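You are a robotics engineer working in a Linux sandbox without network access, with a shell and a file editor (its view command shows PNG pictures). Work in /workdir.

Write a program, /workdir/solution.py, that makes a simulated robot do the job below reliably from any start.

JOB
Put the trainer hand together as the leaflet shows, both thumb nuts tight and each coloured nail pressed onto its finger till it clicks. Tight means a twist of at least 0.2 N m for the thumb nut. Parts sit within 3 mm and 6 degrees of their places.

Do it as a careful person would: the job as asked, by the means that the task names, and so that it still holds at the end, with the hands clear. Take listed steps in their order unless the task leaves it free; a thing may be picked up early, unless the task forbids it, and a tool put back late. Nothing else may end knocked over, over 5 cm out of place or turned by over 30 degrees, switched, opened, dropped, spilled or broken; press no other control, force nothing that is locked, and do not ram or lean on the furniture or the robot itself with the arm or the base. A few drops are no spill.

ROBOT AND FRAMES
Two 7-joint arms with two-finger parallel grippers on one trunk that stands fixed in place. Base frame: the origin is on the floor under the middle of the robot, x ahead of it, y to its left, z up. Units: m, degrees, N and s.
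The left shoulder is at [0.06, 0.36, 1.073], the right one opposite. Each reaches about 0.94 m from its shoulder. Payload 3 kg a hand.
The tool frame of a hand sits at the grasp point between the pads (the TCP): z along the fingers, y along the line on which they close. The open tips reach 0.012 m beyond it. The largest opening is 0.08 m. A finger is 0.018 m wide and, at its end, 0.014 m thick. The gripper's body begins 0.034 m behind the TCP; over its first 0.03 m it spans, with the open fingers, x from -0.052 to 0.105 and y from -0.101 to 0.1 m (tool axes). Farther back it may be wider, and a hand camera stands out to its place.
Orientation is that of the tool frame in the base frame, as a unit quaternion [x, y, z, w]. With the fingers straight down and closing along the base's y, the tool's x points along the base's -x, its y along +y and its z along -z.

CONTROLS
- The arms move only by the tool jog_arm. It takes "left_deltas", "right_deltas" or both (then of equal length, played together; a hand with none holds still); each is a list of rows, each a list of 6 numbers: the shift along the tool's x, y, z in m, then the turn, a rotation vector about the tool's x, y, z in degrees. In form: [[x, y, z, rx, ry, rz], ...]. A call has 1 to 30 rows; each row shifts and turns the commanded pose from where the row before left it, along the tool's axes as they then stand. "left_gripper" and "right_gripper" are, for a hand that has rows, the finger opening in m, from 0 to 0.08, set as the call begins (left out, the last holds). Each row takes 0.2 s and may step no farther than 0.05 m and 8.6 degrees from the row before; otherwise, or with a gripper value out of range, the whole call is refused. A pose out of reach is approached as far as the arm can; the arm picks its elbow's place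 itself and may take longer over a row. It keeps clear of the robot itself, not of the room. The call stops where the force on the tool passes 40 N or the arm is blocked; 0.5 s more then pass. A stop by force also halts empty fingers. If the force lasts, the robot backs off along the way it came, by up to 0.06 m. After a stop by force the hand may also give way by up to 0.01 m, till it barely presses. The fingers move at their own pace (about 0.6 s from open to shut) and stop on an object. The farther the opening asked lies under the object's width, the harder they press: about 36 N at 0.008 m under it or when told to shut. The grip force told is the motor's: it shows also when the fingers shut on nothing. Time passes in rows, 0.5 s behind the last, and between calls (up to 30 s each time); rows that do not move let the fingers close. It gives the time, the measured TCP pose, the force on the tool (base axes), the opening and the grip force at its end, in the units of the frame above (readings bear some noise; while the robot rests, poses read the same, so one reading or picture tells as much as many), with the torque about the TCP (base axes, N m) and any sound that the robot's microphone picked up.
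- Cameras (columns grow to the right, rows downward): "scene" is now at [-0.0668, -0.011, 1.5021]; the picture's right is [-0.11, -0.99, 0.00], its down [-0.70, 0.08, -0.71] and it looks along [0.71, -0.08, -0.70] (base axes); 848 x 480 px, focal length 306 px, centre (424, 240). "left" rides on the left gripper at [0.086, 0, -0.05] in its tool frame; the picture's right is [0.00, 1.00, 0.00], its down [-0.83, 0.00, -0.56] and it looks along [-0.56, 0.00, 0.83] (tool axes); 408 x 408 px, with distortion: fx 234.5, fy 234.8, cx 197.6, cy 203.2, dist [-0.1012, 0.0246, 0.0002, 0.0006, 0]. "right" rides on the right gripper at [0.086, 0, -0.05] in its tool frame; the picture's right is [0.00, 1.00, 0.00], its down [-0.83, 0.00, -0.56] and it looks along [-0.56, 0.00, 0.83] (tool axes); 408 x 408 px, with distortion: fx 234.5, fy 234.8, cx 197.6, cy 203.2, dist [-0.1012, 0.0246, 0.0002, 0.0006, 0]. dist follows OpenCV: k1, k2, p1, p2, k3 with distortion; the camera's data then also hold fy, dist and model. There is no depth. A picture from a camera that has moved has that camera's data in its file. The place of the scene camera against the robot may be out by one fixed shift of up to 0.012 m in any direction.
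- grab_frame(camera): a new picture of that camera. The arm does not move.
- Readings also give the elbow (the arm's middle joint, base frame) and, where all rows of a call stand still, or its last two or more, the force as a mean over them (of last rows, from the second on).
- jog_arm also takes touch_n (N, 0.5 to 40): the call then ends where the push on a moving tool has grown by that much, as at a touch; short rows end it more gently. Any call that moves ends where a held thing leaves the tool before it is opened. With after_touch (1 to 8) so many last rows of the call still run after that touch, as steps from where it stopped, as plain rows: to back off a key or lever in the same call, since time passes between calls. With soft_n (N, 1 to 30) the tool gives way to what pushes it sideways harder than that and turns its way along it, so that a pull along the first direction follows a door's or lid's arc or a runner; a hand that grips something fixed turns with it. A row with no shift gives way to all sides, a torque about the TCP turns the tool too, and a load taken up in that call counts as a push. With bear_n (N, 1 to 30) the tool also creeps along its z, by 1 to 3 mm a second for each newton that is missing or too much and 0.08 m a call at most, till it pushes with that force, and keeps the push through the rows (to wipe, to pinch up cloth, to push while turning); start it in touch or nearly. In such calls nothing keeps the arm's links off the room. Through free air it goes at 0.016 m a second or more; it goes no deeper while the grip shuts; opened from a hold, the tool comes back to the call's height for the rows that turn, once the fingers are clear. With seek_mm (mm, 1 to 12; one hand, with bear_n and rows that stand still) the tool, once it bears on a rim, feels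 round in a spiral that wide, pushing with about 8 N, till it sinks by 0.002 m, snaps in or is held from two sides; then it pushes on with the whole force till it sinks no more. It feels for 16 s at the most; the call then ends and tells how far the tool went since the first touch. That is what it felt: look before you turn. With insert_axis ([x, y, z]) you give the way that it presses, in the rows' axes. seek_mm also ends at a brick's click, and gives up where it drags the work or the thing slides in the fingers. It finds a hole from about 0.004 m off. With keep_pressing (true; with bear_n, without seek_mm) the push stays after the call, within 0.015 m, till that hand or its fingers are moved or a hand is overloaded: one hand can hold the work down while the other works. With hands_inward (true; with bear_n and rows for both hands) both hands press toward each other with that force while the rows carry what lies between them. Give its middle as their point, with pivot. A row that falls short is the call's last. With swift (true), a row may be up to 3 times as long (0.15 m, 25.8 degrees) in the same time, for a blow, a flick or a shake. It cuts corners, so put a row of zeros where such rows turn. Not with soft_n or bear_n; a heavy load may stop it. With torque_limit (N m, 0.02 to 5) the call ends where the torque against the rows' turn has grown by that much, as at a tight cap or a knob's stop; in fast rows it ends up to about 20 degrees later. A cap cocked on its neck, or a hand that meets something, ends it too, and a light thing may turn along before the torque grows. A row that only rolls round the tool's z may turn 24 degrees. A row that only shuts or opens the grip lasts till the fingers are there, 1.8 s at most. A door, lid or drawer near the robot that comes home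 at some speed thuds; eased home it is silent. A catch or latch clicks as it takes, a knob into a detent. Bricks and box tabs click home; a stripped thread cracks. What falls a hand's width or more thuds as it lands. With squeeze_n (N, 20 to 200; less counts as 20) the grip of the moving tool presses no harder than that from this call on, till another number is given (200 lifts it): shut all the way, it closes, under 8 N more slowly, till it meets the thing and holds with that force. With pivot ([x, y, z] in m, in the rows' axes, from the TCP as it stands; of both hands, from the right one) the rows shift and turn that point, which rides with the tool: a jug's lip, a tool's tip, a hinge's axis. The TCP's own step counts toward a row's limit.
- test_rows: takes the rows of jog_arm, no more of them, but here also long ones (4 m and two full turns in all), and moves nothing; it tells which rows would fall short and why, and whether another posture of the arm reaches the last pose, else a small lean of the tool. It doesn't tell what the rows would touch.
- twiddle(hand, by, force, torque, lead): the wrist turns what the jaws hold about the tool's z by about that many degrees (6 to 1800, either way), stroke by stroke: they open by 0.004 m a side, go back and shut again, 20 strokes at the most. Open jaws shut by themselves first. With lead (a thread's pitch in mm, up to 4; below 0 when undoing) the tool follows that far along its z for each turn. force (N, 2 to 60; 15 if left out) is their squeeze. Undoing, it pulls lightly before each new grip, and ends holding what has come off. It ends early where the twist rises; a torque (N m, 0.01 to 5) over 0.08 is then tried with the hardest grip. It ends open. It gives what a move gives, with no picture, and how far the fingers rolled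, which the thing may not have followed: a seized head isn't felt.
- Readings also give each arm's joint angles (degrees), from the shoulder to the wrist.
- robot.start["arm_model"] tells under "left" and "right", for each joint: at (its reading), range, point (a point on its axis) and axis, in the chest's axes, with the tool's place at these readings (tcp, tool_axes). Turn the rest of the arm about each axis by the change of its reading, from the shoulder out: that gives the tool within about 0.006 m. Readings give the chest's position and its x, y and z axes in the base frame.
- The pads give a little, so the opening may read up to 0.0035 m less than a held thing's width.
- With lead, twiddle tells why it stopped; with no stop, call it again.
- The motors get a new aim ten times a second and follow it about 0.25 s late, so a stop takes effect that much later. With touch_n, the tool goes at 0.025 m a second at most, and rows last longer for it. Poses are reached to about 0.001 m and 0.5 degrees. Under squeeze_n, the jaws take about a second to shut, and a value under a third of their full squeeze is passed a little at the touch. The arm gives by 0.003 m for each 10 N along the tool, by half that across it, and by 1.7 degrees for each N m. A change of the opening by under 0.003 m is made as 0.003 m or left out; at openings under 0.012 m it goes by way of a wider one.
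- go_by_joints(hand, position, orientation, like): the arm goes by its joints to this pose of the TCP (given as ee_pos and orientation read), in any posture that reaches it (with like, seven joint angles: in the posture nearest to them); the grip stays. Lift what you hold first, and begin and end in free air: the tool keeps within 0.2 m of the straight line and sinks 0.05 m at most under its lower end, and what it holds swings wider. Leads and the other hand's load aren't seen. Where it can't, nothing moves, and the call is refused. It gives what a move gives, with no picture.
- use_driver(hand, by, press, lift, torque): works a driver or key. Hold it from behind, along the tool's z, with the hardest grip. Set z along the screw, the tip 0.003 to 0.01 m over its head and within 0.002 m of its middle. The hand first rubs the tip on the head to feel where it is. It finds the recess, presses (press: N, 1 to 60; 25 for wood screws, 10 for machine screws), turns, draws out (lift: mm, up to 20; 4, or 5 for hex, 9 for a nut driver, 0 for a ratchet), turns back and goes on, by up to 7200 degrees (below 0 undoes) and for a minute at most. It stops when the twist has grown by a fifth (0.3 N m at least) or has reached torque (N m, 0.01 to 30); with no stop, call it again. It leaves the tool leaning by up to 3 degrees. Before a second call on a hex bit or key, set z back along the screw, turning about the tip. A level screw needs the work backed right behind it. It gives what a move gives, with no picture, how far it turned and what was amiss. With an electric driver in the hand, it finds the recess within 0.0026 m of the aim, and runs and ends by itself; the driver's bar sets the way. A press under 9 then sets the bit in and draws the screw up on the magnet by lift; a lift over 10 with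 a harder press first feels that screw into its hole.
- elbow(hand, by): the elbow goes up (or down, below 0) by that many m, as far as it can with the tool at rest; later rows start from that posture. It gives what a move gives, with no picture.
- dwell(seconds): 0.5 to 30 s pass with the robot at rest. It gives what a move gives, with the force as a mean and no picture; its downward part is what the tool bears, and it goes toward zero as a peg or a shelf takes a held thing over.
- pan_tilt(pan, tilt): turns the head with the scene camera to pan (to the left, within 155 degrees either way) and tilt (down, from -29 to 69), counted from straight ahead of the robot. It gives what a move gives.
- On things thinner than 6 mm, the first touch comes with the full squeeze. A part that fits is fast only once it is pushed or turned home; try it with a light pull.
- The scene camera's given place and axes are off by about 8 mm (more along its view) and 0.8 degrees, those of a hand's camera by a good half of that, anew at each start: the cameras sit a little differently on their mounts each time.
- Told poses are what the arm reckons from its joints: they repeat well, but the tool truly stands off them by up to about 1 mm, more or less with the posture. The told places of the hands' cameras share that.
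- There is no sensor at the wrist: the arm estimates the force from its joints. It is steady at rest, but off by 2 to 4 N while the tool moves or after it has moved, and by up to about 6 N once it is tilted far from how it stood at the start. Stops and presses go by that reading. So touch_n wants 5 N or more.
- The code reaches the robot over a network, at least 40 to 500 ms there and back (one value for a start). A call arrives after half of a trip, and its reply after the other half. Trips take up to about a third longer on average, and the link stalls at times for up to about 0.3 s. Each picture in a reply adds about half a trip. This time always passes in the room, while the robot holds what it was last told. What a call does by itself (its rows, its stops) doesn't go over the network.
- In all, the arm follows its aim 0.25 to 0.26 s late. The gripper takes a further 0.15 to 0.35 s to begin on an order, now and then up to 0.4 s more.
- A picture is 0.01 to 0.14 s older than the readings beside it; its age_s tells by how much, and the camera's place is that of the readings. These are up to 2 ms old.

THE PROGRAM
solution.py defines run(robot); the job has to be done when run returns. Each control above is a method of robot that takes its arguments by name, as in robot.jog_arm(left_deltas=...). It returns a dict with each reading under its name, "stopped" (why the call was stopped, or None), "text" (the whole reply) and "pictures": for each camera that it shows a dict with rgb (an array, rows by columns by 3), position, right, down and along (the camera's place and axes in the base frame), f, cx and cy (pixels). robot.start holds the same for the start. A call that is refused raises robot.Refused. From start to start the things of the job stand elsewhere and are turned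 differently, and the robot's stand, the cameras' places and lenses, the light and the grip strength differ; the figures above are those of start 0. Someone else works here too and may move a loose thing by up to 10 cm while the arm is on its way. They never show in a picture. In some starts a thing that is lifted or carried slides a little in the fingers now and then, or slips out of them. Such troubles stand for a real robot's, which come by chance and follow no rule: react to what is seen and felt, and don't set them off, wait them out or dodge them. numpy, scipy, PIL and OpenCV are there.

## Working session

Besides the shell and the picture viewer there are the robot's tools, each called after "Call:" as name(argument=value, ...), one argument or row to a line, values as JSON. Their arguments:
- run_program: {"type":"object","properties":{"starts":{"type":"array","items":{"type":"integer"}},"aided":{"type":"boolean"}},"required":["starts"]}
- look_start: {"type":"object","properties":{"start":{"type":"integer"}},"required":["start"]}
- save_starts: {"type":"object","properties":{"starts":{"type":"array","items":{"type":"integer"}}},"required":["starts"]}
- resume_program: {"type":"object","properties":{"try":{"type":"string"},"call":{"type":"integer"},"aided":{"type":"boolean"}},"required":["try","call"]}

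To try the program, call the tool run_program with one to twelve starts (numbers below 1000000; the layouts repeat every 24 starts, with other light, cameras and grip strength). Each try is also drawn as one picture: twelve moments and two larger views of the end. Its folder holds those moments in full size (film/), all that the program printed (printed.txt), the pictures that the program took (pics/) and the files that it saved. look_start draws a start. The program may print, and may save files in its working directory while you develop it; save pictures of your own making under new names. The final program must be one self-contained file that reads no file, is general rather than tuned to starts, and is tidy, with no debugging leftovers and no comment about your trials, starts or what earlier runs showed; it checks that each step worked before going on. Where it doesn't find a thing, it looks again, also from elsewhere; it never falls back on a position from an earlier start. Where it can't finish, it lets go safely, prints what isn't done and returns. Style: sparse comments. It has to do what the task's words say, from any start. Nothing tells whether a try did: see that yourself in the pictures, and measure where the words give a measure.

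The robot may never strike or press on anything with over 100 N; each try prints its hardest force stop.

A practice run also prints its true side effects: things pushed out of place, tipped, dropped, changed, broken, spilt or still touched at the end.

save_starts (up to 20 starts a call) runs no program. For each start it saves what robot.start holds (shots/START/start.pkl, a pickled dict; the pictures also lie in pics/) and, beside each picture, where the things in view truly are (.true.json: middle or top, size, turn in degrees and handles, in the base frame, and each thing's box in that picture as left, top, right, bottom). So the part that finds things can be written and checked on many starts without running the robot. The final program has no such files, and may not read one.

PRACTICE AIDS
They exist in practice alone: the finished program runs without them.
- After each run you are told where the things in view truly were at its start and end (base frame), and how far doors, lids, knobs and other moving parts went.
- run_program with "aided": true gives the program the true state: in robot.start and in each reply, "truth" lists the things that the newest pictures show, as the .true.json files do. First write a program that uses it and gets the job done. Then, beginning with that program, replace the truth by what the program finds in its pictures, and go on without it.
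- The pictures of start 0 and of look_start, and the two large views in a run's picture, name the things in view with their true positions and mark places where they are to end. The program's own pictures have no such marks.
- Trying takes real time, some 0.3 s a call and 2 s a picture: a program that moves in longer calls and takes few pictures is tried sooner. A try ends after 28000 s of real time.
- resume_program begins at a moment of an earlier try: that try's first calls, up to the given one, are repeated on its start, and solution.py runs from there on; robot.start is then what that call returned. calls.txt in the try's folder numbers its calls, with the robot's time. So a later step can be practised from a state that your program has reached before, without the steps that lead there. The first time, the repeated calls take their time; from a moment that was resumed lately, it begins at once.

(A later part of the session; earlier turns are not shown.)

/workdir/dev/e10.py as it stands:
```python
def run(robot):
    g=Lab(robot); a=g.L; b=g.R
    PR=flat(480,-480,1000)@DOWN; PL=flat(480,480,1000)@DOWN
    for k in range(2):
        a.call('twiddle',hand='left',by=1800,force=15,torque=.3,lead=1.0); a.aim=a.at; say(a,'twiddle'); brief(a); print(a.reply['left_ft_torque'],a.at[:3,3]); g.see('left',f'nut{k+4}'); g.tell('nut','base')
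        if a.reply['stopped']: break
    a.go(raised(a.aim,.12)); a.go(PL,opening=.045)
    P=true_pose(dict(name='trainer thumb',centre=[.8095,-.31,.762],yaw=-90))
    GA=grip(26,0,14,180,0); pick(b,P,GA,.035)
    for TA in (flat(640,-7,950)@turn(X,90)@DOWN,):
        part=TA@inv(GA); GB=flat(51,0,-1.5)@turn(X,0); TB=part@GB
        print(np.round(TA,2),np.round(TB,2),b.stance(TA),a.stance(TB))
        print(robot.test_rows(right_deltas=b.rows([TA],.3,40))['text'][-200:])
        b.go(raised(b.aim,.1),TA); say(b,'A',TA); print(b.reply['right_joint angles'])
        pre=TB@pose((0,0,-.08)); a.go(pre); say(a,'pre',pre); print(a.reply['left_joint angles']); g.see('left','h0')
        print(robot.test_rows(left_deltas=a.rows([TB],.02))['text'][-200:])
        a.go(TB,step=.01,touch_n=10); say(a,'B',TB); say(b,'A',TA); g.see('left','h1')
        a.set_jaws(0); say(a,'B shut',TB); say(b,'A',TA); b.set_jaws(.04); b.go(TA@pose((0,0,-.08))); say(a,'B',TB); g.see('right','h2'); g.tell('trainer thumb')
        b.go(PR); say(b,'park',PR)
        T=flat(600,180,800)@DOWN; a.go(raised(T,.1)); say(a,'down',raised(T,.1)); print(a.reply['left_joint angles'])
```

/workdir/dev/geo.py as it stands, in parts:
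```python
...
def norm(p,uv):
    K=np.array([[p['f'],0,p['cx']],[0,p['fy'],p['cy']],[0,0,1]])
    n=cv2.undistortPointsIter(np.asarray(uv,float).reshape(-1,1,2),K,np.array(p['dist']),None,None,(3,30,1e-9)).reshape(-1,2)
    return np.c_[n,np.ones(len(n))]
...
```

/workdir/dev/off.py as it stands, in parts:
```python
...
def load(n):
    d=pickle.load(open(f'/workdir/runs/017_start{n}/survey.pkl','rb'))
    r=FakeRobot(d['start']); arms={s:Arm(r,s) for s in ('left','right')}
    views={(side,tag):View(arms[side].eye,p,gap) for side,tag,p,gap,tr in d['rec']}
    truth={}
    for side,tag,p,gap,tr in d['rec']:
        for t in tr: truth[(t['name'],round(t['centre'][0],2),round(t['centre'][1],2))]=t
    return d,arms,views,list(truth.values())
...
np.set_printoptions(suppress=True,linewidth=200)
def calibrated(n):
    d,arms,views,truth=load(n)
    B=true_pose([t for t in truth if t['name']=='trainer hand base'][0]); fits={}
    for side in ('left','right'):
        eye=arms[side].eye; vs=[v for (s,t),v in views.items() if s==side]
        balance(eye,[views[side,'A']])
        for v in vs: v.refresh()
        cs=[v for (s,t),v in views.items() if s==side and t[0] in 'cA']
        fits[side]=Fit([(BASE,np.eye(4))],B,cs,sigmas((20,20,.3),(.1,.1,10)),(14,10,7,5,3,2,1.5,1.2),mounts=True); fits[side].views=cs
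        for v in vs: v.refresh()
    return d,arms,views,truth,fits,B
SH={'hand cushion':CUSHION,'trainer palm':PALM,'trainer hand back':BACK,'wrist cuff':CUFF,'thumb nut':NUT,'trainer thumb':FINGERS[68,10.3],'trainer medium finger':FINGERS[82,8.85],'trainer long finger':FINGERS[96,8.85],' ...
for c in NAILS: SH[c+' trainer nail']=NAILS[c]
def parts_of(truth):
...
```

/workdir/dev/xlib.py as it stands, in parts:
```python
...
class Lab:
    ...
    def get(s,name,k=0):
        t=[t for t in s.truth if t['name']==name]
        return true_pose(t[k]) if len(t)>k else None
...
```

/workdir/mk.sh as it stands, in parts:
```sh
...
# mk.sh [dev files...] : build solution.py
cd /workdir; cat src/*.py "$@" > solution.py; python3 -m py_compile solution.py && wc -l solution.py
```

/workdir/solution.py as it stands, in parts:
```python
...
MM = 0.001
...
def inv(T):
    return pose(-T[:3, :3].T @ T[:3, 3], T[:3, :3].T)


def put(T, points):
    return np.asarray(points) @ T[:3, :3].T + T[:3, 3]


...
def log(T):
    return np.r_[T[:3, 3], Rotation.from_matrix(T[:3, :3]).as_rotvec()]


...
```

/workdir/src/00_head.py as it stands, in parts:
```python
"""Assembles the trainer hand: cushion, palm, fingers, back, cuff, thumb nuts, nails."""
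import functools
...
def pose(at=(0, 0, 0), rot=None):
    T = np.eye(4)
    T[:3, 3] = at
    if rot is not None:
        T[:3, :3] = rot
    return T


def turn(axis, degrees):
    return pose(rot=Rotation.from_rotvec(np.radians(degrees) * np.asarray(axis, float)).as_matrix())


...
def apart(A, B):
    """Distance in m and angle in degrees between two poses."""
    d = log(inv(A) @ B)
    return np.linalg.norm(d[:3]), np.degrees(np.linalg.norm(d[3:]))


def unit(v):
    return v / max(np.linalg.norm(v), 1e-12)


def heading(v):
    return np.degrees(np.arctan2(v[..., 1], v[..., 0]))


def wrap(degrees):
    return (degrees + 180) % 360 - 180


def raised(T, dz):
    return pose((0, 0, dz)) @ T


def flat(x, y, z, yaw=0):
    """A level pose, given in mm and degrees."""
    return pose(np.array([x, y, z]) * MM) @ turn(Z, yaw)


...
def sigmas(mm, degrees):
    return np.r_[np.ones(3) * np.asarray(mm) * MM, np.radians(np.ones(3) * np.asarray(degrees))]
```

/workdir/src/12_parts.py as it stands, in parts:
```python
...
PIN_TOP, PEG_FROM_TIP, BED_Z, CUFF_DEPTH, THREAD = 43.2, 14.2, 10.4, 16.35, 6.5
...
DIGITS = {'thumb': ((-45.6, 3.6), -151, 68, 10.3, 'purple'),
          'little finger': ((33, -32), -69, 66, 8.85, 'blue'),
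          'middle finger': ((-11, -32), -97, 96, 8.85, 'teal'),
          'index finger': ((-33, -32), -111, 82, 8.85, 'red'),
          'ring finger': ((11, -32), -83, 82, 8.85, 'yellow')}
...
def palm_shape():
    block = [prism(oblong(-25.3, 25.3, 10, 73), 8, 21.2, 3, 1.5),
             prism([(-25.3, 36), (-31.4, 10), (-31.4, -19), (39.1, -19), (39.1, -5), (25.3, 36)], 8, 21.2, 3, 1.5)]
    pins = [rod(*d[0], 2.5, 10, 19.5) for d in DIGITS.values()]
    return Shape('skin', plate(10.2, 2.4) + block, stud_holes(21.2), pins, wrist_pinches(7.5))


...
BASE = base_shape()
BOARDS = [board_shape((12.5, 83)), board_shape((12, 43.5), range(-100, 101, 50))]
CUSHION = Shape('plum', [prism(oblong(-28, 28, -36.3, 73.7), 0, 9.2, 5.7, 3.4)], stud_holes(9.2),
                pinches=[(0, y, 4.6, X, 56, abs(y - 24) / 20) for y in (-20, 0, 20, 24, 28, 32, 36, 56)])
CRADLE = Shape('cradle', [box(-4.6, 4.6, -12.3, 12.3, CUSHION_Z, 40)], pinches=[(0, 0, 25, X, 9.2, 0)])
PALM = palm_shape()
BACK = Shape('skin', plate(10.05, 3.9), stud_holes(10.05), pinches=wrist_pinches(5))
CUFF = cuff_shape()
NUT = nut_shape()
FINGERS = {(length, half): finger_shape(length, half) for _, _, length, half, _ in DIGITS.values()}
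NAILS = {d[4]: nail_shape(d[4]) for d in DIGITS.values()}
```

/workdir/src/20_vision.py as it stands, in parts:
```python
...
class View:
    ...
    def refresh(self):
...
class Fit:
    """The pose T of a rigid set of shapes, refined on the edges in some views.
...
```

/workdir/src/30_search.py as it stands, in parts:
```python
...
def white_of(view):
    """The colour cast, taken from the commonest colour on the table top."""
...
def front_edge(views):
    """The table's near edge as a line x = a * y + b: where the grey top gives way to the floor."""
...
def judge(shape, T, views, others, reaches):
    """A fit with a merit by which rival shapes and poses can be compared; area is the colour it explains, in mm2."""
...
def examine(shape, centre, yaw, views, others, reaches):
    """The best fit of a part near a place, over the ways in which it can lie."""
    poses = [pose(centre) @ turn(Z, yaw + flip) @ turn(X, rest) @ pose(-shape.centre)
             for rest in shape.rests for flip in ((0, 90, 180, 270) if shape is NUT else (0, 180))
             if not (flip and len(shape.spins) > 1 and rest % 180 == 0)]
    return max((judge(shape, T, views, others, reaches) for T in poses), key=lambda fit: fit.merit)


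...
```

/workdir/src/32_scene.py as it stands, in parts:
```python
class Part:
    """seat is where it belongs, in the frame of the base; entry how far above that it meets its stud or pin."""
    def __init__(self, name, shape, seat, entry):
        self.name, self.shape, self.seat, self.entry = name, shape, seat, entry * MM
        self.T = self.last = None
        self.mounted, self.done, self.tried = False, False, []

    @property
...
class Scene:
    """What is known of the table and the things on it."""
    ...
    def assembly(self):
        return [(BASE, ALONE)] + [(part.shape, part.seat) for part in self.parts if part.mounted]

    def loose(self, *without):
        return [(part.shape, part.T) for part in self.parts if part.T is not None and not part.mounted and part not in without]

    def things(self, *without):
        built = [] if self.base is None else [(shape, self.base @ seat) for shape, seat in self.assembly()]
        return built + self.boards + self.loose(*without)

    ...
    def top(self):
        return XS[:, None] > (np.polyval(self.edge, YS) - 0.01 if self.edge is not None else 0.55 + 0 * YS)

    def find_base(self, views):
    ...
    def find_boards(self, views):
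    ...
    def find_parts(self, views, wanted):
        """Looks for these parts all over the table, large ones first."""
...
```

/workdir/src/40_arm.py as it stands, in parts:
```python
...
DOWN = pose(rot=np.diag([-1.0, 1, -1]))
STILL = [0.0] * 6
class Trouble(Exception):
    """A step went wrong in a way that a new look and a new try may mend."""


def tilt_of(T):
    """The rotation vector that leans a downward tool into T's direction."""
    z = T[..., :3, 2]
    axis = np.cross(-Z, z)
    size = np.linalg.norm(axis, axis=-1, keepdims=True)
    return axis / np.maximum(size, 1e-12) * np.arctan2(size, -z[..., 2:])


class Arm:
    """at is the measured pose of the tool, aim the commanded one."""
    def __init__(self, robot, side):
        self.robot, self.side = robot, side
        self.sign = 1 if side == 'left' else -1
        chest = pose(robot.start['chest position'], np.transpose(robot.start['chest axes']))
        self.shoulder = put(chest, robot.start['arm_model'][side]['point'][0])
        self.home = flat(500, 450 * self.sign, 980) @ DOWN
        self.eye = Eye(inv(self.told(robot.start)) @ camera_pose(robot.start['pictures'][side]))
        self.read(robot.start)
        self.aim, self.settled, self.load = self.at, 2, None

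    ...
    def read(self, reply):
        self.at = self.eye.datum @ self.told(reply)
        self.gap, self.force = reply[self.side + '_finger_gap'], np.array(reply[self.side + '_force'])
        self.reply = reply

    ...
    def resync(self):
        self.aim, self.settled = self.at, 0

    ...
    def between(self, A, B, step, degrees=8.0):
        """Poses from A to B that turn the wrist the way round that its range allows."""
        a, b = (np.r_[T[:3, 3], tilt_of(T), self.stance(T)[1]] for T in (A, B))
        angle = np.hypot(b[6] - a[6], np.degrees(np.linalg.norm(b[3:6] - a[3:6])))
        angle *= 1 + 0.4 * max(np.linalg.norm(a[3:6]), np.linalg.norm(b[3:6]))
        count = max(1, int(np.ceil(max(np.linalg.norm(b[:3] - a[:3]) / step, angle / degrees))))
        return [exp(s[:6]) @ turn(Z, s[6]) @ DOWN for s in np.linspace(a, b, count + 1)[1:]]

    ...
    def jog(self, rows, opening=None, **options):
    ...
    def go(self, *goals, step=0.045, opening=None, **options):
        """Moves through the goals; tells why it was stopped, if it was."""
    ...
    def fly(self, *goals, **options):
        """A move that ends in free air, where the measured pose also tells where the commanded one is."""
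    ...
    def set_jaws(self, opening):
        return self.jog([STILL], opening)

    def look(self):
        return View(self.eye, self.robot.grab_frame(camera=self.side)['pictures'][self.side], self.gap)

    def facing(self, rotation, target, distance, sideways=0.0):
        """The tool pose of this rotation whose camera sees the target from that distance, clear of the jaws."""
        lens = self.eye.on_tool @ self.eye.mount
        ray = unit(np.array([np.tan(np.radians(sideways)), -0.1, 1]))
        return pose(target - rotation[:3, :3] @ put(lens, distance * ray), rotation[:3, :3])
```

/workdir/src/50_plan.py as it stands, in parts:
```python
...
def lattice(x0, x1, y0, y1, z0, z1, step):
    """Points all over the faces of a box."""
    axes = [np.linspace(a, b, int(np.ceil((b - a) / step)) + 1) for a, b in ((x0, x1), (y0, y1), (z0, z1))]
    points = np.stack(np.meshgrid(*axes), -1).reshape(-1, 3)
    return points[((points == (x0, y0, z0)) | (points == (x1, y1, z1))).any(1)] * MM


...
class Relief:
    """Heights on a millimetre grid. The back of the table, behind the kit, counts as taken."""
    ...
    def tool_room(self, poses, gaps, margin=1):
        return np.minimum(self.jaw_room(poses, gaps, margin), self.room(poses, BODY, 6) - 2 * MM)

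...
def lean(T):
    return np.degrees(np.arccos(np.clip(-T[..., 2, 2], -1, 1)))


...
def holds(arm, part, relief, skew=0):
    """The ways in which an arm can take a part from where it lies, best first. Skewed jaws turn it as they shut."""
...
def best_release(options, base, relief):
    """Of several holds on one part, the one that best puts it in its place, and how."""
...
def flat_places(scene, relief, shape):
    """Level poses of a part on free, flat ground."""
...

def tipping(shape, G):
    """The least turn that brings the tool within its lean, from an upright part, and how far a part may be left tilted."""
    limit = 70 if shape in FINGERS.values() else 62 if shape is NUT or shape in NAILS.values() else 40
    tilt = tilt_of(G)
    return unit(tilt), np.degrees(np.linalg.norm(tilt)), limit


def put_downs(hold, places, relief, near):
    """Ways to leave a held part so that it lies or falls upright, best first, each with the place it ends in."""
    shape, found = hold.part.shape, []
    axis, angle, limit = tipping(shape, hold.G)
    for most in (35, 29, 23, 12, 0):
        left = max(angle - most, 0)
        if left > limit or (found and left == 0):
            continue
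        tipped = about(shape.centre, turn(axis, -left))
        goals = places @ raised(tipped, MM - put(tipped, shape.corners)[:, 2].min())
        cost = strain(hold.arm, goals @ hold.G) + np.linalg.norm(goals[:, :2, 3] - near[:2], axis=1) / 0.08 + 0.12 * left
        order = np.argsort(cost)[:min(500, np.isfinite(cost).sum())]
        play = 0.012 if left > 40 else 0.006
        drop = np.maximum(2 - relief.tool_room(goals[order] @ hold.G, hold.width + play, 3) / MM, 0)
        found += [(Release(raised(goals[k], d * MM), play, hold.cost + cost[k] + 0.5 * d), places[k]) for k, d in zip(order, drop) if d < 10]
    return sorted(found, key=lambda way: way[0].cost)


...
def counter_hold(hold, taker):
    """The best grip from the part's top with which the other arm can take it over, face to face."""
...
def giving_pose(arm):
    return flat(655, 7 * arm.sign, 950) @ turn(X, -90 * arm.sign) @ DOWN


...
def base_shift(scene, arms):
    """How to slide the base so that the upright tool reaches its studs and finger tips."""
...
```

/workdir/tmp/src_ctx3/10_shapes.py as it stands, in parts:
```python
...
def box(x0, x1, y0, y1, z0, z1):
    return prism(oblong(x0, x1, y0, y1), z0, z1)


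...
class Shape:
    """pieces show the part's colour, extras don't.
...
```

```bash
cd /workdir && cat > src/60_moves.py <<'EOF'


# ---------------------------------------------------------------- moving and looking

CLOSE = (5, 3.5, 2.5, 1.8, 1.3)
OVERVIEW = [((0.75, 0.06), 0.36, 0), ((0.78, 0.33), 0.30, 45), ((0.76, 0.30), 0.33, 0), ((0.78, 0.30), 0.30, -60)]
FURTHER = [((0.66, 0.12), 0.25, 60), ((0.84, 0.10), 0.25, -45), ((0.66, 0.42), 0.25, -30), ((0.84, 0.45), 0.25, 30)]


@functools.lru_cache(maxsize=None)
def envelope(shape):
    return lattice(*np.c_[shape.corners.min(0), shape.corners.max(0)].ravel() / MM, 7)


def backed_off(T, distance):
    """A tool pose moved upward within the planes of its pads."""
    return pose(distance * unit(Z - T[2, 1] * T[:3, 1])) @ T


def leaned(arm, target, degrees, yaw):
    """A downward rotation whose top leans toward the arm's shoulder."""
    return turn(unit(np.cross(Z, arm.shoulder - target)), degrees) @ turn(Z, yaw) @ DOWN


class Workplace:
    """The two arms over the table. gauge is the one whose camera measured the base last."""

    def __init__(self, robot):
        self.arms = [Arm(robot, 'left'), Arm(robot, 'right')]
        self.scene = Scene()
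        self.active, self.gauge = self.arms[1], None

    def other(self, arm):
        return self.arms[arm is self.arms[0]]

    def nearest(self, point):
        return min(self.arms, key=lambda arm: np.linalg.norm(arm.shoulder - point) - 0.04 * (arm is self.active))

    def relief(self, *without):
        return Relief(self.scene.things(*without))

    def travel(self, arm, goal, opening=None, alone=True):
        """Goes to a pose in free air, up and over whatever is in the way."""
        if alone:
            self.park(self.other(arm))
            self.active = arm
        relief, path = self.relief(), np.array([arm.aim] + arm.between(arm.aim, goal, 0.008, 2.5))
        room = np.min([relief.tool_room(path, gap, 6) for gap in np.linspace(arm.gap, arm.gap if opening is None else opening, 3)], 0)
        if arm.load:
            room = np.minimum(room, relief.room(path @ inv(arm.load.G), envelope(arm.load.part.shape), 6))
        lack = np.clip(apart(arm.aim, goal)[0] / 4, 0.008, 0.022) - room
        height = (path[:, 2, 3] + lack).max() if lack.max() > 0 else 0
        step = 0.03 if arm.load else 0.045
        if height > arm.aim[2, 3] + MM:
            arm.fly(raised(arm.aim, height - arm.aim[2, 3]), step=step)
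        over = [raised(goal, height - goal[2, 3])] if height > goal[2, 3] + MM else []
        arm.fly(*over, goal, step=step, opening=opening)

    def park(self, arm):
        if apart(arm.aim, arm.home)[0] > 0.02:
            self.travel(arm, arm.home, alone=False)

    def shoot(self, arm, target, distance, sideways=0, yaw=None):
        """A list of one view of the target, or of none where the arm has no place to look from."""
        relief, yaw = self.relief(), heading(target - arm.shoulder) if yaw is None else yaw
        for far, tilt in sorted(itertools.product((1, 1.2, 1.45, 1.8), (0, 8, 16, 24, 32)), key=lambda p: p[0] + p[1] / 60):
            T = arm.facing(leaned(arm, target, tilt, yaw), target, distance * far, sideways)
            if arm.reaches(T, 0.004) and relief.tool_room(T[None], 0.08, 6)[0] > 0.012:
                self.travel(arm, T, 0.08)
                return [arm.look()]
        return []

    def shoot_pair(self, arm, target, distance, yaw=None):
        first = 16 if put(inv(arm.aim), target)[1] > 0 else -16
        return self.shoot(arm, target, distance, first, yaw) + self.shoot(arm, target, distance, -first, yaw)

    def sweep(self, arm, stations):
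        return [view for (x, y), distance, yaw in stations
                for view in self.shoot(arm, np.array([x, y * arm.sign, TABLE + 0.01]), distance, yaw=yaw * arm.sign)]

    def base_middle(self):
        return put(self.scene.base, np.array([-15, -55, 30]) * MM)

    def track_base(self, views):
        """Refines the base's pose; tells whether it is still about where it was."""
        scene = self.scene
        fit = Fit(scene.assembly(), scene.base, views, sigmas((4, 4, 0.2), (0.03, 0.03, 2)), CLOSE, scene.loose())
        if fit.score < 0.42 or fit.count < 80:
            return False
        scene.base = fit.T
        self.gauge = next(arm for arm in self.arms if arm.eye is views[0].eye)
        return True

    def check_base(self, arm):
        views = self.shoot_pair(arm, self.base_middle(), 0.18)
        if self.track_base(views):
            return
        for stations in (OVERVIEW[:1], FURTHER[:2]):
            views += self.sweep(arm, stations)
            if self.scene.find_base(views) and self.track_base(self.shoot_pair(arm, self.base_middle(), 0.18)):
                return
        raise Trouble('the base is not to be seen')

    def calibrate(self, views):
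        """Finds how the camera sits on its hand, from views of the base all round."""
        fit = Fit([(BASE, ALONE)], self.scene.base, views, sigmas((20, 20, 0.3), (0.1, 0.1, 10)), (14, 10, 7) + CLOSE, mounts=True)
        if fit.score > 0.45:
            self.scene.base = fit.T
        else:
            views[0].eye.mount = np.eye(4)
        return fit.score > 0.45

    def get_to_know(self, arm):
        """Calibrates an arm's camera; gives the views for that, and those of its half of the table."""
        wide = self.sweep(arm, OVERVIEW[:1])
        arm.eye.white = white_of(wide[0])
        wide[0].refresh()
        for more in ([], FURTHER[:1], FURTHER[1:2]):
            wide += self.sweep(arm, more)
            if self.scene.find_base(wide):
                close = [view for yaw, distance in ((-130, 0.22), (-65, 0.2), (0, 0.17), (55, 0.2))
                         for view in self.shoot(arm, self.base_middle(), distance, yaw=yaw * arm.sign)]
                if self.calibrate(wide[-1:] + close):
                    return wide[-1:] + close, wide + self.sweep(arm, OVERVIEW[1:])
                wide = []
        raise Trouble('the base was not found')

    def feel_table(self, arm):
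        """Touches free, flat ground to learn how far off the arm's heights are."""
        places = flat_places(self.scene, self.relief(), PROBE)
        spot = min(places[places[:, 2, 3] < TABLE + MM, :3, 3], key=lambda p: np.hypot(p[0] - 0.68, p[1] - 0.2 * arm.sign))
        touching = pose(spot + 0.0124 * Z) @ DOWN
        self.travel(arm, raised(touching, 0.012), 0)
        if arm.go(raised(touching, -0.008), step=0.002, touch_n=6):
            shift = pose((0, 0, touching[2, 3] - arm.at[2, 3]))
            if abs(shift[2, 3]) < 0.005:
                arm.eye.datum, arm.aim = shift @ arm.eye.datum, shift @ arm.aim
        arm.fly(raised(arm.aim, 0.04))

    def survey(self):
        scene = self.scene
        rounds = {arm: self.get_to_know(arm) for arm in self.arms}
        views = [view for _, wide in rounds.values() for view in wide]
        for view in views:
            view.refresh()
        scene.edge = front_edge(views)
        if scene.edge is None:
            scene.edge = np.array([0, put(scene.base, BASE.corners)[:, 0].min() - 0.03])
        scene.find_parts(views, scene.parts)
        scene.find_boards(views)
        for arm in self.arms[::-1]:
            self.feel_table(arm)
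            self.calibrate(rounds[arm][0])

    def inspect(self, part):
        """Measures a part closely where it is thought to be; tells whether it is there."""
        scene, centre, shape = self.scene, part.centre, part.shape
        on_base = np.linalg.norm(centre - put(scene.base @ part.seat, shape.centre)) < 0.012
        arm = self.active if on_base else self.nearest(centre)
        views = self.shoot_pair(arm, centre, 0.11 + 0.9 * shape.radius)
        expected, part.last, part.T = part.T, centre, None
        if not views:
            return False
        if on_base:
            self.track_base(views)
        others = scene.around(centre, shape)
        fit = judge(shape, expected, views, others, CLOSE)
        if not on_base or fit.score < 0.6:
            rival = examine(shape, centre, heading(expected[:3, 0]), views, others, (9, 6) + CLOSE[1:])
            rival = examine(shape, put(rival.T, shape.centre), heading(rival.T[:3, 0]), views, others, CLOSE[1:])
            fit = max(fit, rival, key=lambda fit: fit.merit)
        if fit.score < 0.5 or fit.area < 60:
            return False
        owner = part
        for kin in scene.parts:
            if kin.family == part.family and kin.shape is not shape and not kin.mounted and not on_base:
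                rival = judge(kin.shape, fit.T @ pose(owner.shape.centre - kin.shape.centre), views, others, CLOSE)
                if rival.merit > fit.merit + 0.03:
                    owner, fit = kin, rival
        if owner is not part:
            part.T = owner.T
        owner.T = fit.T
        return owner is part

    def locate(self, part):
        """Finds a part: where it was, around there, on the whole table, and from further places."""
        scene = self.scene
        for _ in range(2):
            if part.T is not None and self.inspect(part):
                return
        views = []
        for scope in ('near', OVERVIEW, FURTHER):
            if scope != 'near':
                views += [view for arm in sorted(self.arms, key=lambda arm: arm is not self.active) for view in self.sweep(arm, scope)]
                scene.find_base(views)
                self.gauge = None
            elif part.last is not None:
                views += self.shoot_pair(self.nearest(part.last), np.r_[part.last[:2], TABLE + 0.02], 0.25)
            if views:
                scene.find_parts(views, [p for p in scene.parts if p.T is None and not p.mounted or p is part])
                if part.T is not None and self.inspect(part):
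                    return
        raise Lost(f'the {part.name} is nowhere to be seen')
EOF
cat > src/70_job.py <<'EOF'


# ---------------------------------------------------------------- the job

class Job(Workplace):

    def pick(self, hold):
        """Takes a part, after a last look at it, and lifts it clear."""
        arm, part = hold.arm, hold.part
        part.tried.append(hold.G)
        self.travel(arm, backed_off(hold.start, 0.028), hold.opening)
        others = self.scene.around(part.centre, part.shape, part)
        upright = np.abs(part.T[2, :3])
        fit = Fit([(part.shape, ALONE)], part.T, [arm.look()], sigmas(2 - 1.9 * upright, 0.1 + 2 * upright), CLOSE, others)
        if fit.count > 40 and (fit.score < 0.35 or np.linalg.norm(put(fit.T, part.shape.centre) - part.centre) > 0.004):
            raise Trouble(f'the {part.name} has moved')
        start = fit.T @ inv(part.T) @ hold.start
        self.grasp(hold, start)
        arm.load, part.last, part.T = hold, part.centre, None
        if arm.go(raised(arm.aim, 0.015), step=0.005, touch_n=15):
            part.T = start @ inv(hold.G)
            self.let_go(arm, hold.opening)
            raise Trouble(f'the {part.name} is caught')

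    def grasp(self, hold, T):
        arm = hold.arm
        if self.lower(arm, T, backed_off(T, 0.008)) > 0.002:
            arm.fly(backed_off(arm.aim, 0.03))
            raise Trouble(f'something is in the way of the jaws at the {hold.part.name}')
        arm.set_jaws(0)
        if not hold.width - 0.0045 < arm.gap < hold.width + 0.002:
            self.let_go(arm, hold.opening)
            raise Trouble(f'the jaws shut badly on the {hold.part.name}')

    def lower(self, arm, goal, *through, step=0.003):
        """Goes down by touch and leaves the tool unloaded; tells how far above the goal it was stopped."""
        free = arm.force[2]
        stopped = through and arm.go(*through, step=0.005, touch_n=8) or arm.go(goal, step=step, touch_n=7)
        short = arm.at[2, 3] - goal[2, 3] if stopped else 0
        if stopped:
            self.ease(arm, free)
        return short

    def ease(self, arm, free, spare=0.0007):
        rise = 0.0003 * max(arm.force[2] - free, 0) + spare
        if rise > 0.0006:
            arm.go(raised(arm.aim, rise))

    def seek(self, arm, force, mm):
        arm.jog([STILL] * 2, bear_n=force, seek_mm=mm, insert_axis=(-arm.aim[2, :3]).tolist())

    def let_go(self, arm, opening):
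        arm.load = None
        arm.set_jaws(opening)
        arm.fly(backed_off(arm.aim, 0.025), step=0.02)

    def look_in_hand(self, hold):
        """Measures how the part sits in the jaws; gives the view."""
        view, closing = hold.arm.look(), np.abs(hold.G[:3, 1])
        sigma = sigmas(2 - 1.6 * closing, (0.7 if hold.square else 5) + 5 * closing)
        others = self.scene.around(hold.arm.at[:3, 3], hold.part.shape)
        for reaches in (CLOSE[1:], (12, 8) + CLOSE):
            fit = Fit([(hold.part.shape, ALONE)], inv(hold.G), [view], sigma, reaches, others, held=True)
            if fit.score > 0.55:
                hold.G = inv(fit.T)
                break
        return view

    def plan(self, part, T=None):
        """The best way to take a part straight to its place, if there is one, and all holds on it."""
        relief = self.relief(part)
        part = part if T is None else part.put_at(T)
        options = [holds(arm, part, relief) for arm in self.arms]
        ways = [best_release(held, self.scene.base, relief) for held in options]
        return min(filter(None, ways), key=lambda way: way[1].cost, default=None), sorted(sum(options, []), key=lambda hold: hold.cost)

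    def bring(self, part):
        """Takes a part to its place, or else to where it can be taken better."""
        way, options = self.plan(part)
        if way:
            if self.gauge is not way[0].arm:
                self.check_base(way[0].arm)
            self.pick(way[0])
            return self.place(*way)
        if not options:
            relief = self.relief(part)
            options = sorted((hold for arm in self.arms for skew in (20, -20, 40, -40) for hold in holds(arm, part, relief, skew)),
                             key=lambda hold: hold.cost)
        if not options:
            raise Lost(f'the jaws cannot get at the {part.name}')
        hold = min(options, key=self.righting_cost)
        self.pick(hold)
        self.put_down(self.hand_over(hold) if needs_turning(hold) else hold)

    def righting_cost(self, hold):
        if needs_turning(hold):
            return hold.cost + 20
        return hold.cost + 0.12 * max(lean(hold.G) - 23, 0)

    def hand_over(self, hold):
        """The other arm takes the part from its top."""
        giver, taker = hold.arm, self.other(hold.arm)
        self.travel(giver, giving_pose(giver))
        self.look_in_hand(hold)
        counter = counter_hold(hold, taker)
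        if counter is None:
            return hold
        T = giver.at @ inv(hold.G) @ counter.G
        self.travel(taker, T @ pose((0, 0, -0.08)), counter.width + 0.016, alone=False)
        if not taker.go(T, step=0.01, touch_n=10) or apart(taker.at, T)[0] < 0.003:
            taker.set_jaws(0)
        if counter.width - 0.0045 < taker.gap < counter.width + 0.002:
            hold, leaving, opening = counter, giver, hold.width + 0.016
        else:
            leaving, opening = taker, counter.width + 0.016
        leaving.load, hold.arm.load = None, hold
        leaving.set_jaws(opening)
        leaving.fly(leaving.aim @ pose((0, 0, -0.08)), step=0.02)
        hold.part.last = hold.arm.at[:3, 3]
        return hold

    def put_down(self, hold):
        """Leaves a held part on free ground, if possible where it can then be taken straight to its place."""
        arm, part, relief = hold.arm, hold.part, self.relief()
        near = put(self.scene.base, part.seat[:3, 3])
        ways = put_downs(hold, flat_places(self.scene, relief, part.shape), relief, near)
        if not ways:
            raise Lost(f'there is no room to put the {part.name} down')
        best, weighed = (np.inf, ways[0]), []
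        for way in ways:
            if len(weighed) < 24 and way[0].cost + 2 < best[0] and all(np.abs(way[1] - T).max() > 0.045 for T in weighed):
                weighed.append(way[1])
                onward = self.plan(part, way[1])[0]
                best = min(best, (way[0].cost + onward[1].cost if onward else np.inf, way), key=lambda pair: pair[0])
        release, place = best[1]
        T = release.goal @ hold.G
        self.travel(arm, raised(T, 0.014))
        self.lower(arm, T)
        part.T, part.tried = place, []
        self.let_go(arm, hold.width + release.play)

    def place(self, hold, release):
        """Threads a held part onto its stud or pin and lets go."""
        arm, part, scene = hold.arm, hold.part, self.scene
        for attempt in range(3):
            hover = max(part.entry + 0.006 - (release.goal[2, 3] - part.seat[2, 3]), 0.004)
            self.travel(arm, raised(scene.base @ release.goal @ hold.G, hover))
            part.last, before = arm.at[:3, 3], hold.G
            view = self.look_in_hand(hold)
            around = scene.loose() + [(part.shape, arm.at @ inv(hold.G))]
            fit = Fit(scene.assembly(), scene.base, [view], sigmas((2, 2, 0.1), (0.02, 0.02, 1)), CLOSE, around)
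            if fit.count > 100 and fit.score < 0.25:
                self.gauge = None
                raise Trouble('the base has moved')
            distance, angle = apart(before, hold.G)
            if distance > 0.002 or angle > 3:
                way = best_release([hold], scene.base, self.relief())
                if way is None:
                    break
                release = way[1]
                continue
            T = scene.base @ release.goal @ hold.G
            arm.fly(raised(T, hover))
            if self.press_on(arm, T, attempt) if part.shape in NAILS.values() else self.thread(arm, T, hover):
                part.T = scene.base @ raised(part.seat, THREAD * MM * (part.shape is NUT))
                return self.let_go(arm, hold.width + release.play)
        self.put_down(hold)

    def thread(self, arm, T, hover):
        free = arm.force[2]
        if self.lower(arm, T) > 0.002:
            self.seek(arm, 8, 4)
            self.ease(arm, free)
        return arm.at[2, 3] < T[2, 3] + max(hover - 0.010, 0.0025)

    def press_on(self, arm, T, attempt):
        free = arm.force[2]
        arm.go(raised(T, -0.002), step=0.002, touch_n=6)
        clicked = arm.reply.get('heard')
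        if not clicked:
            self.seek(arm, 30 if attempt else 27, 3)
            clicked = arm.reply.get('heard')
        self.ease(arm, free, 0)
        return bool(clicked)

    def tighten(self, nut):
        """Runs a nut down its stud; tells whether it came tight."""
        scene = self.scene
        height = max((inv(scene.base @ nut.seat) @ nut.T)[2, 3], 0)

        def grip(arm, tilt):
            middle = put(scene.base @ nut.seat, (height + 0.0087) * Z)
            yaw = heading(middle - arm.shoulder) - 45 * arm.sign
            return pose(middle) @ leaned(arm, middle, tilt, yaw) @ pose((0, 0, -0.0083 + tilt * 0.00008))

        stances = [(arm, tilt) for tilt in range(0, 25, 2) for arm in (self.active, self.other(self.active))]
        arm, tilt = next(((arm, tilt) for arm, tilt in stances if arm.reaches(grip(arm, tilt), 0.003)), (None, 0))
        if arm is None:
            raise Lost(f'the {nut.name} is out of reach')
        if self.gauge is not arm:
            self.check_base(arm)
        T = grip(arm, tilt)
        self.travel(arm, raised(T, 0.016), 0.038)
        if self.lower(arm, T) > 0.003:
            raise Trouble(f'something is in the way of the jaws at the {nut.name}')
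        tight, floor = False, T[2, 3] - height - 0.0018
        for _ in range(5):
            turns = (arm.at[2, 3] - floor) / MM
            if tight or turns < 0.3:
                break
            stopped = arm.call('twiddle', hand=arm.side, by=float(min(360 * turns, 1800)), force=15, torque=0.33, lead=1)
            tight = 'torque asked' in (stopped or '')
            arm.resync()
        nut.T = scene.base @ raised(nut.seat, max(arm.at[2, 3] - floor - 0.0018, 0))
        self.let_go(arm, 0.038)
        return tight

    def misplacement(self, part):
        """How far a part is off its seat: sideways and upward in m, and in degrees."""
        off = inv(self.scene.base @ part.seat) @ part.T
        shifts = [put(off, point) - point for point in (np.zeros(3), part.shape.centre)]
        angle = np.degrees(np.arccos(min(off[2, 2], 1))) if part.shape is NUT else min(
            apart(off, turn(Z, spin))[1] for spin in part.shape.spins)
        return max(np.hypot(*shift[:2]) for shift in shifts), max(shift[2] for shift in shifts), angle

    def mount(self, part):
        """Gets one part into its place, and sees that it is."""
        fastened = False
        for _ in range(9):
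            try:
                self.locate(part)
                sideways, upward, angle = self.misplacement(part)
                if part.shape is NUT and sideways < 0.003 and upward < 0.011:
                    if not fastened or upward > 0.0025:
                        fastened = self.tighten(part)
                        continue
                elif sideways > 0.0025 or upward > 0.0025 or angle > (12 if part.shape in NAILS.values() else 6):
                    self.bring(part)
                    continue
                part.mounted = True
                return
            except Trouble as trouble:
                print(trouble)
                self.recover()

    def recover(self):
        """Frees the arms and puts down what they still hold."""
        for arm in self.arms:
            if apart(arm.aim, arm.home)[0] > 0.02:
                arm.go(raised(arm.aim, 0.02), step=0.01)
        for arm in self.arms:
            if arm.load:
                if self.gauge is None:
                    self.check_base(self.other(arm))
                self.put_down(arm.load)

    def draw_base_near(self):
        """Slides the base by a cradle until the upright tool reaches its studs and finger tips."""
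        scene = self.scene
        for _ in range(4):
            shift = base_shift(scene, self.arms)
            if np.linalg.norm(shift) < 0.008:
                return
            relief, middle, options = self.relief(), put(scene.base, BASE.extras[0].centre), []
            for pin, angle, length, _, _ in DIGITS.values():
                cradle = Part('base', CRADLE, flat(*pin, 0, angle) @ flat(length - 18, 0, 0), 0)
                cradle.T = scene.base @ cradle.seat
                lever = abs(np.cross(cradle.centre - middle, unit(shift))[2])
                options += [(hold.cost + lever / 0.008, hold) for arm in self.arms for hold in holds(arm, cradle, relief)
                            if hold.square and arm.reaches(pose(shift) @ hold.start)]
            if not options:
                return
            hold = min(options, key=lambda pair: pair[0])[1]
            arm, known = hold.arm, scene.base
            try:
                self.check_base(arm)
                if apart(known, scene.base)[0] > 0.005:
                    continue
                T = scene.base @ inv(known) @ hold.start
                self.travel(arm, backed_off(T, 0.028), hold.opening)
                self.grasp(hold, T)
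                arm.go(pose(shift) @ T, step=0.008, touch_n=25)
                scene.base = pose((arm.at[:3, 3] - T[:3, 3]) * (1, 1, 0)) @ scene.base
                self.let_go(arm, hold.opening)
            except Trouble as trouble:
                print(trouble)
                self.recover()
            self.check_base(arm)

    def review(self, parts):
        """Looks again at parts that were put in place; those that have left it count as loose again."""
        for part in parts:
            if part.mounted:
                part.mounted, part.T = False, self.scene.base @ part.seat
                part.mounted = self.inspect(part) and max(self.misplacement(part)[:2]) < 0.003

    def assemble(self):
        self.survey()
        self.draw_base_near()
        for step in self.scene.steps:
            for _ in range(3):
                for part in step:
                    if not part.mounted:
                        try:
                            self.mount(part)
                        except Lost as loss:
                            print(loss)
                if all(part.mounted for part in step):
                    break
            else:
                return

    def leave(self):
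        for arm in self.arms:
            self.park(arm)


def run(robot):
    job = Job(robot)
    try:
        job.assemble()
    except (Trouble, Lost, robot.Refused) as reason:
        print('Stopped:', reason)
    job.leave()
    left = [part.name for part in job.scene.parts if not part.mounted]
    print('Not done: ' + ', '.join(left) if left else 'The trainer hand is together.')
EOF
python3 - <<'EOF'
def sub(f,a,b,n=1):
    s=open(f).read(); assert s.count(a)>=1,(f,a); s=s.replace(a,b) if n==0 else s.replace(a,b,n); open(f,'w').write(s)
import os; os.chdir('/workdir')
sub('src/40_arm.py','''mend."""

''','''mend."""


class Lost(Exception):
    """A part can't be found or can't be taken."""

''')
sub('src/32_scene.py','''        self.mounted, self.done, self.tried = False, False, []
''','''        self.mounted, self.tried = False, []

    def put_at(self, T):
        twin = Part(self.name, self.shape, self.seat, self.entry / MM)
        twin.T = T
        return twin
''')
sub('src/12_parts.py',"PALM = palm_shape()","PROBE = Shape(None, [box(-12, 12, -18, 18, 0, 10)])\nPALM = palm_shape()")
s=open('src/50_plan.py').read()
a=s.index('def tipping('); b=s.index('def put_downs(')
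s=s[:a]+'''def rights_itself(shape):
    """The tilt, in degrees, from which a part still falls upright."""
    return 70 if shape in FINGERS.values() else 62 if shape is NUT or shape in NAILS.values() else 40


def needs_turning(hold):
    return lean(hold.G) - 35 > rights_itself(hold.part.shape)


'''+s[b:]
open('src/50_plan.py','w').write(s)
sub('src/50_plan.py','axis, angle, limit = tipping(shape, hold.G)','axis, angle, limit = unit(tilt_of(hold.G)), lean(hold.G), rights_itself(shape)')
EOF
cat > dev/trace.py <<'EOF'


# ======== dev tracer
import pickle as _pk, time as _tm, traceback as _tb
_ORIG={'trainer hand base':(12.5,31,-37),'hand cushion':(0,-18.7,-4.8),'trainer palm':(5.7,-17.1,-11),'trainer hand back':(5.7,-17.1,-5.5),'wrist cuff':(0,0,-10.4),'thumb nut':(0,0,-7)}
_SH={'trainer hand base':BASE,'hand cushion':CUSHION,'trainer palm':PALM,'trainer hand back':BACK,'wrist cuff':CUFF,'thumb nut':NUT,'trainer thumb':FINGERS[68,10.3],'trainer medium finger':FINGERS[82,8.85],'trainer long finger':FINGERS[96,8.85],'trainer short finger':FINGERS[66,8.85]}
for _n,_L in (('trainer thumb',68),('trainer medium finger',82),('trainer long finger',96),('trainer short finger',66)): _ORIG[_n]=(-(_L-7.5)/2,0,-7.4)
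for _c in NAILS: _ORIG[_c+' trainer nail']=(-4.7,0,-2.8); _SH[_c+' trainer nail']=NAILS[_c]
class _S: f=None; n=0; t=0; truth=[]; rec=[]; depth=0; job=None; fit=None; states=[]
def _say(*a):
    _S.f.write('%4d %5.0f '%(_S.n,_S.t)+' '*_S.depth+' '.join(str(x) for x in a)+'\n'); _S.f.flush()
def _v(x,k=1): return '('+','.join('%.*f'%(k,v) for v in x)+')'
def _vs_truth(shape,T):
    ts=[t for t in _S.truth if _SH.get(t['name']) is shape]
    if not ts: return ''
    if T is None: return 'true '+' '.join(_v(np.array(t['centre'])/MM,0)+'t%d'%t['tilt'] for t in ts)
    cs=[put(T,-np.array(_ORIG[t['name']])*MM) for t in ts]; k=int(np.argmin([np.linalg.norm(c-t['centre']) for c,t in zip(cs,ts)])); t=ts[k]
    ex=-90 if ('finger' in t['name'] or t['name']=='trainer thumb' or 'nail' in t['name']) else 0
    dy=wrap(heading(T[:3,0])-t['yaw']-ex); dy=0 if shape is NUT else wrap(2*dy)/2 if shape is CUFF else dy
    return 'err'+_v((cs[k]-t['centre'])/MM)+' yaw%.1f tilt %.0f/%d'%(dy,np.degrees(np.arccos(np.clip(T[2,2],-1,1))),t['tilt'])
class _Spy:
    def __init__(s,r): s.r=r; s.start=r.start; s.Refused=r.Refused
    def __getattr__(s,name):
        def call(**k):
            try: r=getattr(s.r,name)(**k)
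            except s.r.Refused as e: _say('REFUSED',name,e); raise
            _S.n+=1; _S.t=r.get('time_s',_S.t)
            if r.get('truth') and r.get('pictures'): _S.truth=r['truth']
            _S.rec.append((name,k,{a:({c:{x:y for x,y in p.items() if x!='rgb'} for c,p in b.items()} if a=='pictures' else b) for a,b in r.items() if a!='text'}))
            if r.get('stopped') or r.get('heard') or name=='twiddle':
                h=k.get('hand') or ('left' if 'left_deltas' in k else 'right')
                _say('~',name,{a:b for a,b in k.items() if a in('touch_n','bear_n','by')},str(r.get('stopped'))[:110],'HEARD '+str(r['heard']) if r.get('heard') else '','F',_v(r[h+'_force'],0),'z%.1f'%(r[h+'_ee_pos'][2]*1000-740),'gap%.1f'%(r[h+'_finger_gap']*1000),[b for a,b in r.items() if 'went' in a or 'rolled' in a])
            return r
        return call
_fit_init=Fit.__init__
def _init(s,*a,**k): _fit_init(s,*a,**k); _S.fit=s; _S.fits.append(s)
_S.fits=[]; Fit.__init__=_init
def _state(j):
    sc=j.scene
    return dict(edge=sc.edge,base=sc.base,boards=[T for s,T in sc.boards],parts=[(p.T,p.last,p.mounted,list(p.tried)) for p in sc.parts],eyes=[(a.eye.on_tool,a.eye.mount,a.eye.datum,a.eye.white) for a in j.arms],aims=[a.aim for a in j.arms],shoulders=[a.shoulder for a in j.arms],active=j.arms.index(j.active))
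def _hold(h): return '%s %s G%s lean%.0f/%.0f open%.0f room%.1f c%.1f%s'%(h.part.name,h.arm.side[0],_v(h.G[:3,3]/MM,0),lean(h.start) if h.start is not None else -1,lean(h.G),(h.opening-h.width)/MM,h.room/MM,h.cost,'' if h.square else ' unsquare')
def _wrap(name,pre=None,post=None):
    old=getattr(Job,name)
    def new(j,*a,**k):
        if name in('mount','inspect','pick','look_in_hand','bring','put_down'): _S.states.append((name,getattr(a[0],'name',None) or a[0].part.name,_S.n,_state(j),getattr(a[0],'G',None)))
        c=pre(j,*a) if pre else None
        if isinstance(c,str): _say(name,c)
        _S.depth+=1; _S.fits=[]
        try: r=old(j,*a,**k)
        except Exception as e: _S.depth-=1; _say(name,'!!',type(e).__name__,e); raise
        _S.depth-=1
        if post: _say(name,post(j,r,c,*a))
        return r
    setattr(Job,name,new)
def _insp(j,r,c,p):
    f=[f for f in _S.fits if f.T is p.T] or sorted([f for f in _S.fits if hasattr(f,'merit')],key=lambda f:-f.merit)[:1]
    s='%s %s '%(p.name,r)+('score%.2f n%d area%.0f '%(f[0].score,f[0].count,f[0].area) if f else '')+_vs_truth(p.shape,p.T if r else None)
    if r:
        m=j.misplacement(p)
        riv=[g.merit for g in _S.fits if hasattr(g,'merit') and (g.shape is not p.shape or g.T[:3,2]@p.T[:3,2]<.7)]
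        s+=' seat(%.1f,%.1f,%.1f)'%(m[0]/MM,m[1]/MM,m[2]) if m[0]<.02 else ' at'+_v(p.centre/MM,0)+(' gap%.2f'%(f[0].merit-max(riv)) if riv and f else '')
    return s
def _hand(j,r,G,h):
    d=log(G@inv(h.G)); f=_S.fit
    return 'score%.2f n%d moved%s%s '%(f.score,f.count,_v(d[:3]/MM),_v(np.degrees(d[3:])))+_vs_truth(h.part.shape,h.arm.at@inv(h.G))
_wrap('mount',lambda j,p:p.name)
_wrap('inspect',None,_insp)
_wrap('pick',lambda j,h:_hold(h))
_wrap('grasp',lambda j,h,T:'look score%.2f n%d corr%s'%(_S.fit.score,_S.fit.count,_v((T[:3,3]-h.start[:3,3])/MM)),lambda j,r,c,h,T:'gap%.1f F%s'%(h.arm.gap/MM,_v(h.arm.force,0)))
_wrap('look_in_hand',lambda j,h:h.G,_hand)
_wrap('place',lambda j,h,r:'lift%.1f lean%.0f play%.0f c%.1f'%((r.goal[2,3]-h.part.seat[2,3])/MM,lean(j.scene.base@r.goal@h.G),r.play/MM,r.cost))
_wrap('thread',lambda j,a,T,h:(_S.fit.score,_S.fit.count,_vs_truth(BASE,_S.fit.T)),lambda j,r,c,a,T,h:'%s off%s F%s | hover base %.2f n%d %s'%(r,_v((a.at[:3,3]-T[:3,3])/MM),_v(a.force,0),*c))
_wrap('press_on',None,lambda j,r,c,a,T,h:'%s off%s'%(r,_v((a.at[:3,3]-T[:3,3])/MM)))
_wrap('track_base',None,lambda j,r,c,v:'%s score%.2f n%d '%(r,_S.fit.score,_S.fit.count)+_vs_truth(BASE,j.scene.base))
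_wrap('calibrate',None,lambda j,r,c,v:'%s score%.2f mount%s '%(r,_S.fit.score,_v(v[0].eye.mount[:3,3]/MM))+_vs_truth(BASE,j.scene.base))
_wrap('feel_table',None,lambda j,r,c,a:'%.1f'%(a.eye.datum[2,3]/MM))
_wrap('survey',None,lambda j,r,c:'edge %s missing %s shift %s'%(_v(j.scene.edge,3),[p.name for p in j.scene.parts if p.T is None],_v(base_shift(j.scene,j.arms)/MM,0)))
_wrap('put_down',lambda j,h:_hold(h),lambda j,r,c,h:'at'+_v(h.part.centre/MM,0))
_wrap('hand_over',lambda j,h:'',lambda j,r,c,h:_hold(r))
_wrap('tighten',None,lambda j,r,c,n:str(r))
_wrap('recover',lambda j:'')
_wrap('draw_base_near',None,lambda j,r,c:'rest '+_v(base_shift(j.scene,j.arms)/MM,0))
for _n in ('bring','nudge','review'):
    if hasattr(Job,_n): _wrap(_n,(lambda j,*a:'') if _n!='bring' else None)
_job_init=Job.__init__
def _ji(j,r): _job_init(j,r); _S.job=j; _hook(j)
Job.__init__=_ji
def _hook(j): pass
def _restore(j,st):
    sc=j.scene; sc.edge,sc.base=st['edge'],st['base']; sc.boards=list(zip(BOARDS,st['boards']))
    for p,(T,last,m,tried) in zip(sc.parts,st['parts']): p.T,p.last,p.mounted,p.tried=T,last,m,list(tried)
    for a,e,aim,sh in zip(j.arms,st['eyes'],st['aims'],st['shoulders']): a.eye.on_tool,a.eye.mount,a.eye.datum,a.eye.white=e; a.aim=aim; a.shoulder=sh; a.read(a.reply)
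    j.active=j.arms[st['active']]
_run=run
def run(robot):
    _S.f=open('trace.txt','w'); _S.truth=robot.start.get('truth') or []; t0=_tm.process_time()
    if len(robot.start.get('pictures',{}))<3:
        st=robot.dwell(seconds=.5); st['pictures']={h:robot.grab_frame(camera=h)['pictures'][h] for h in ('left','right')}; st['arm_model']={h:{'point':[[.06,y,0]]} for h,y in (('left',.36),('right',-.36))}; robot.start=st
    try: _run(_Spy(robot))
    except Exception: _say(_tb.format_exc()); print(_tb.format_exc()[-400:])
    finally:
        _pk.dump(dict(start={a:b for a,b in robot.start.items() if a!='text'},rec=_S.rec,states=_S.states),open('rec.pkl','wb'))
        print('sim %.0f s, cpu %.0f s, calls %d'%(_S.t,_tm.process_time()-t0,_S.n))
EOF
cat > dev/only.py <<'EOF'
_asm=Job.assemble
def _short(j):
    j.scene.steps=j.scene.steps[:2]; _asm(j)
Job.assemble=_short
EOF
./mk.sh dev/trace.py dev/only.py && python3 -c "import solution"
```

```text
1853 solution.py
```

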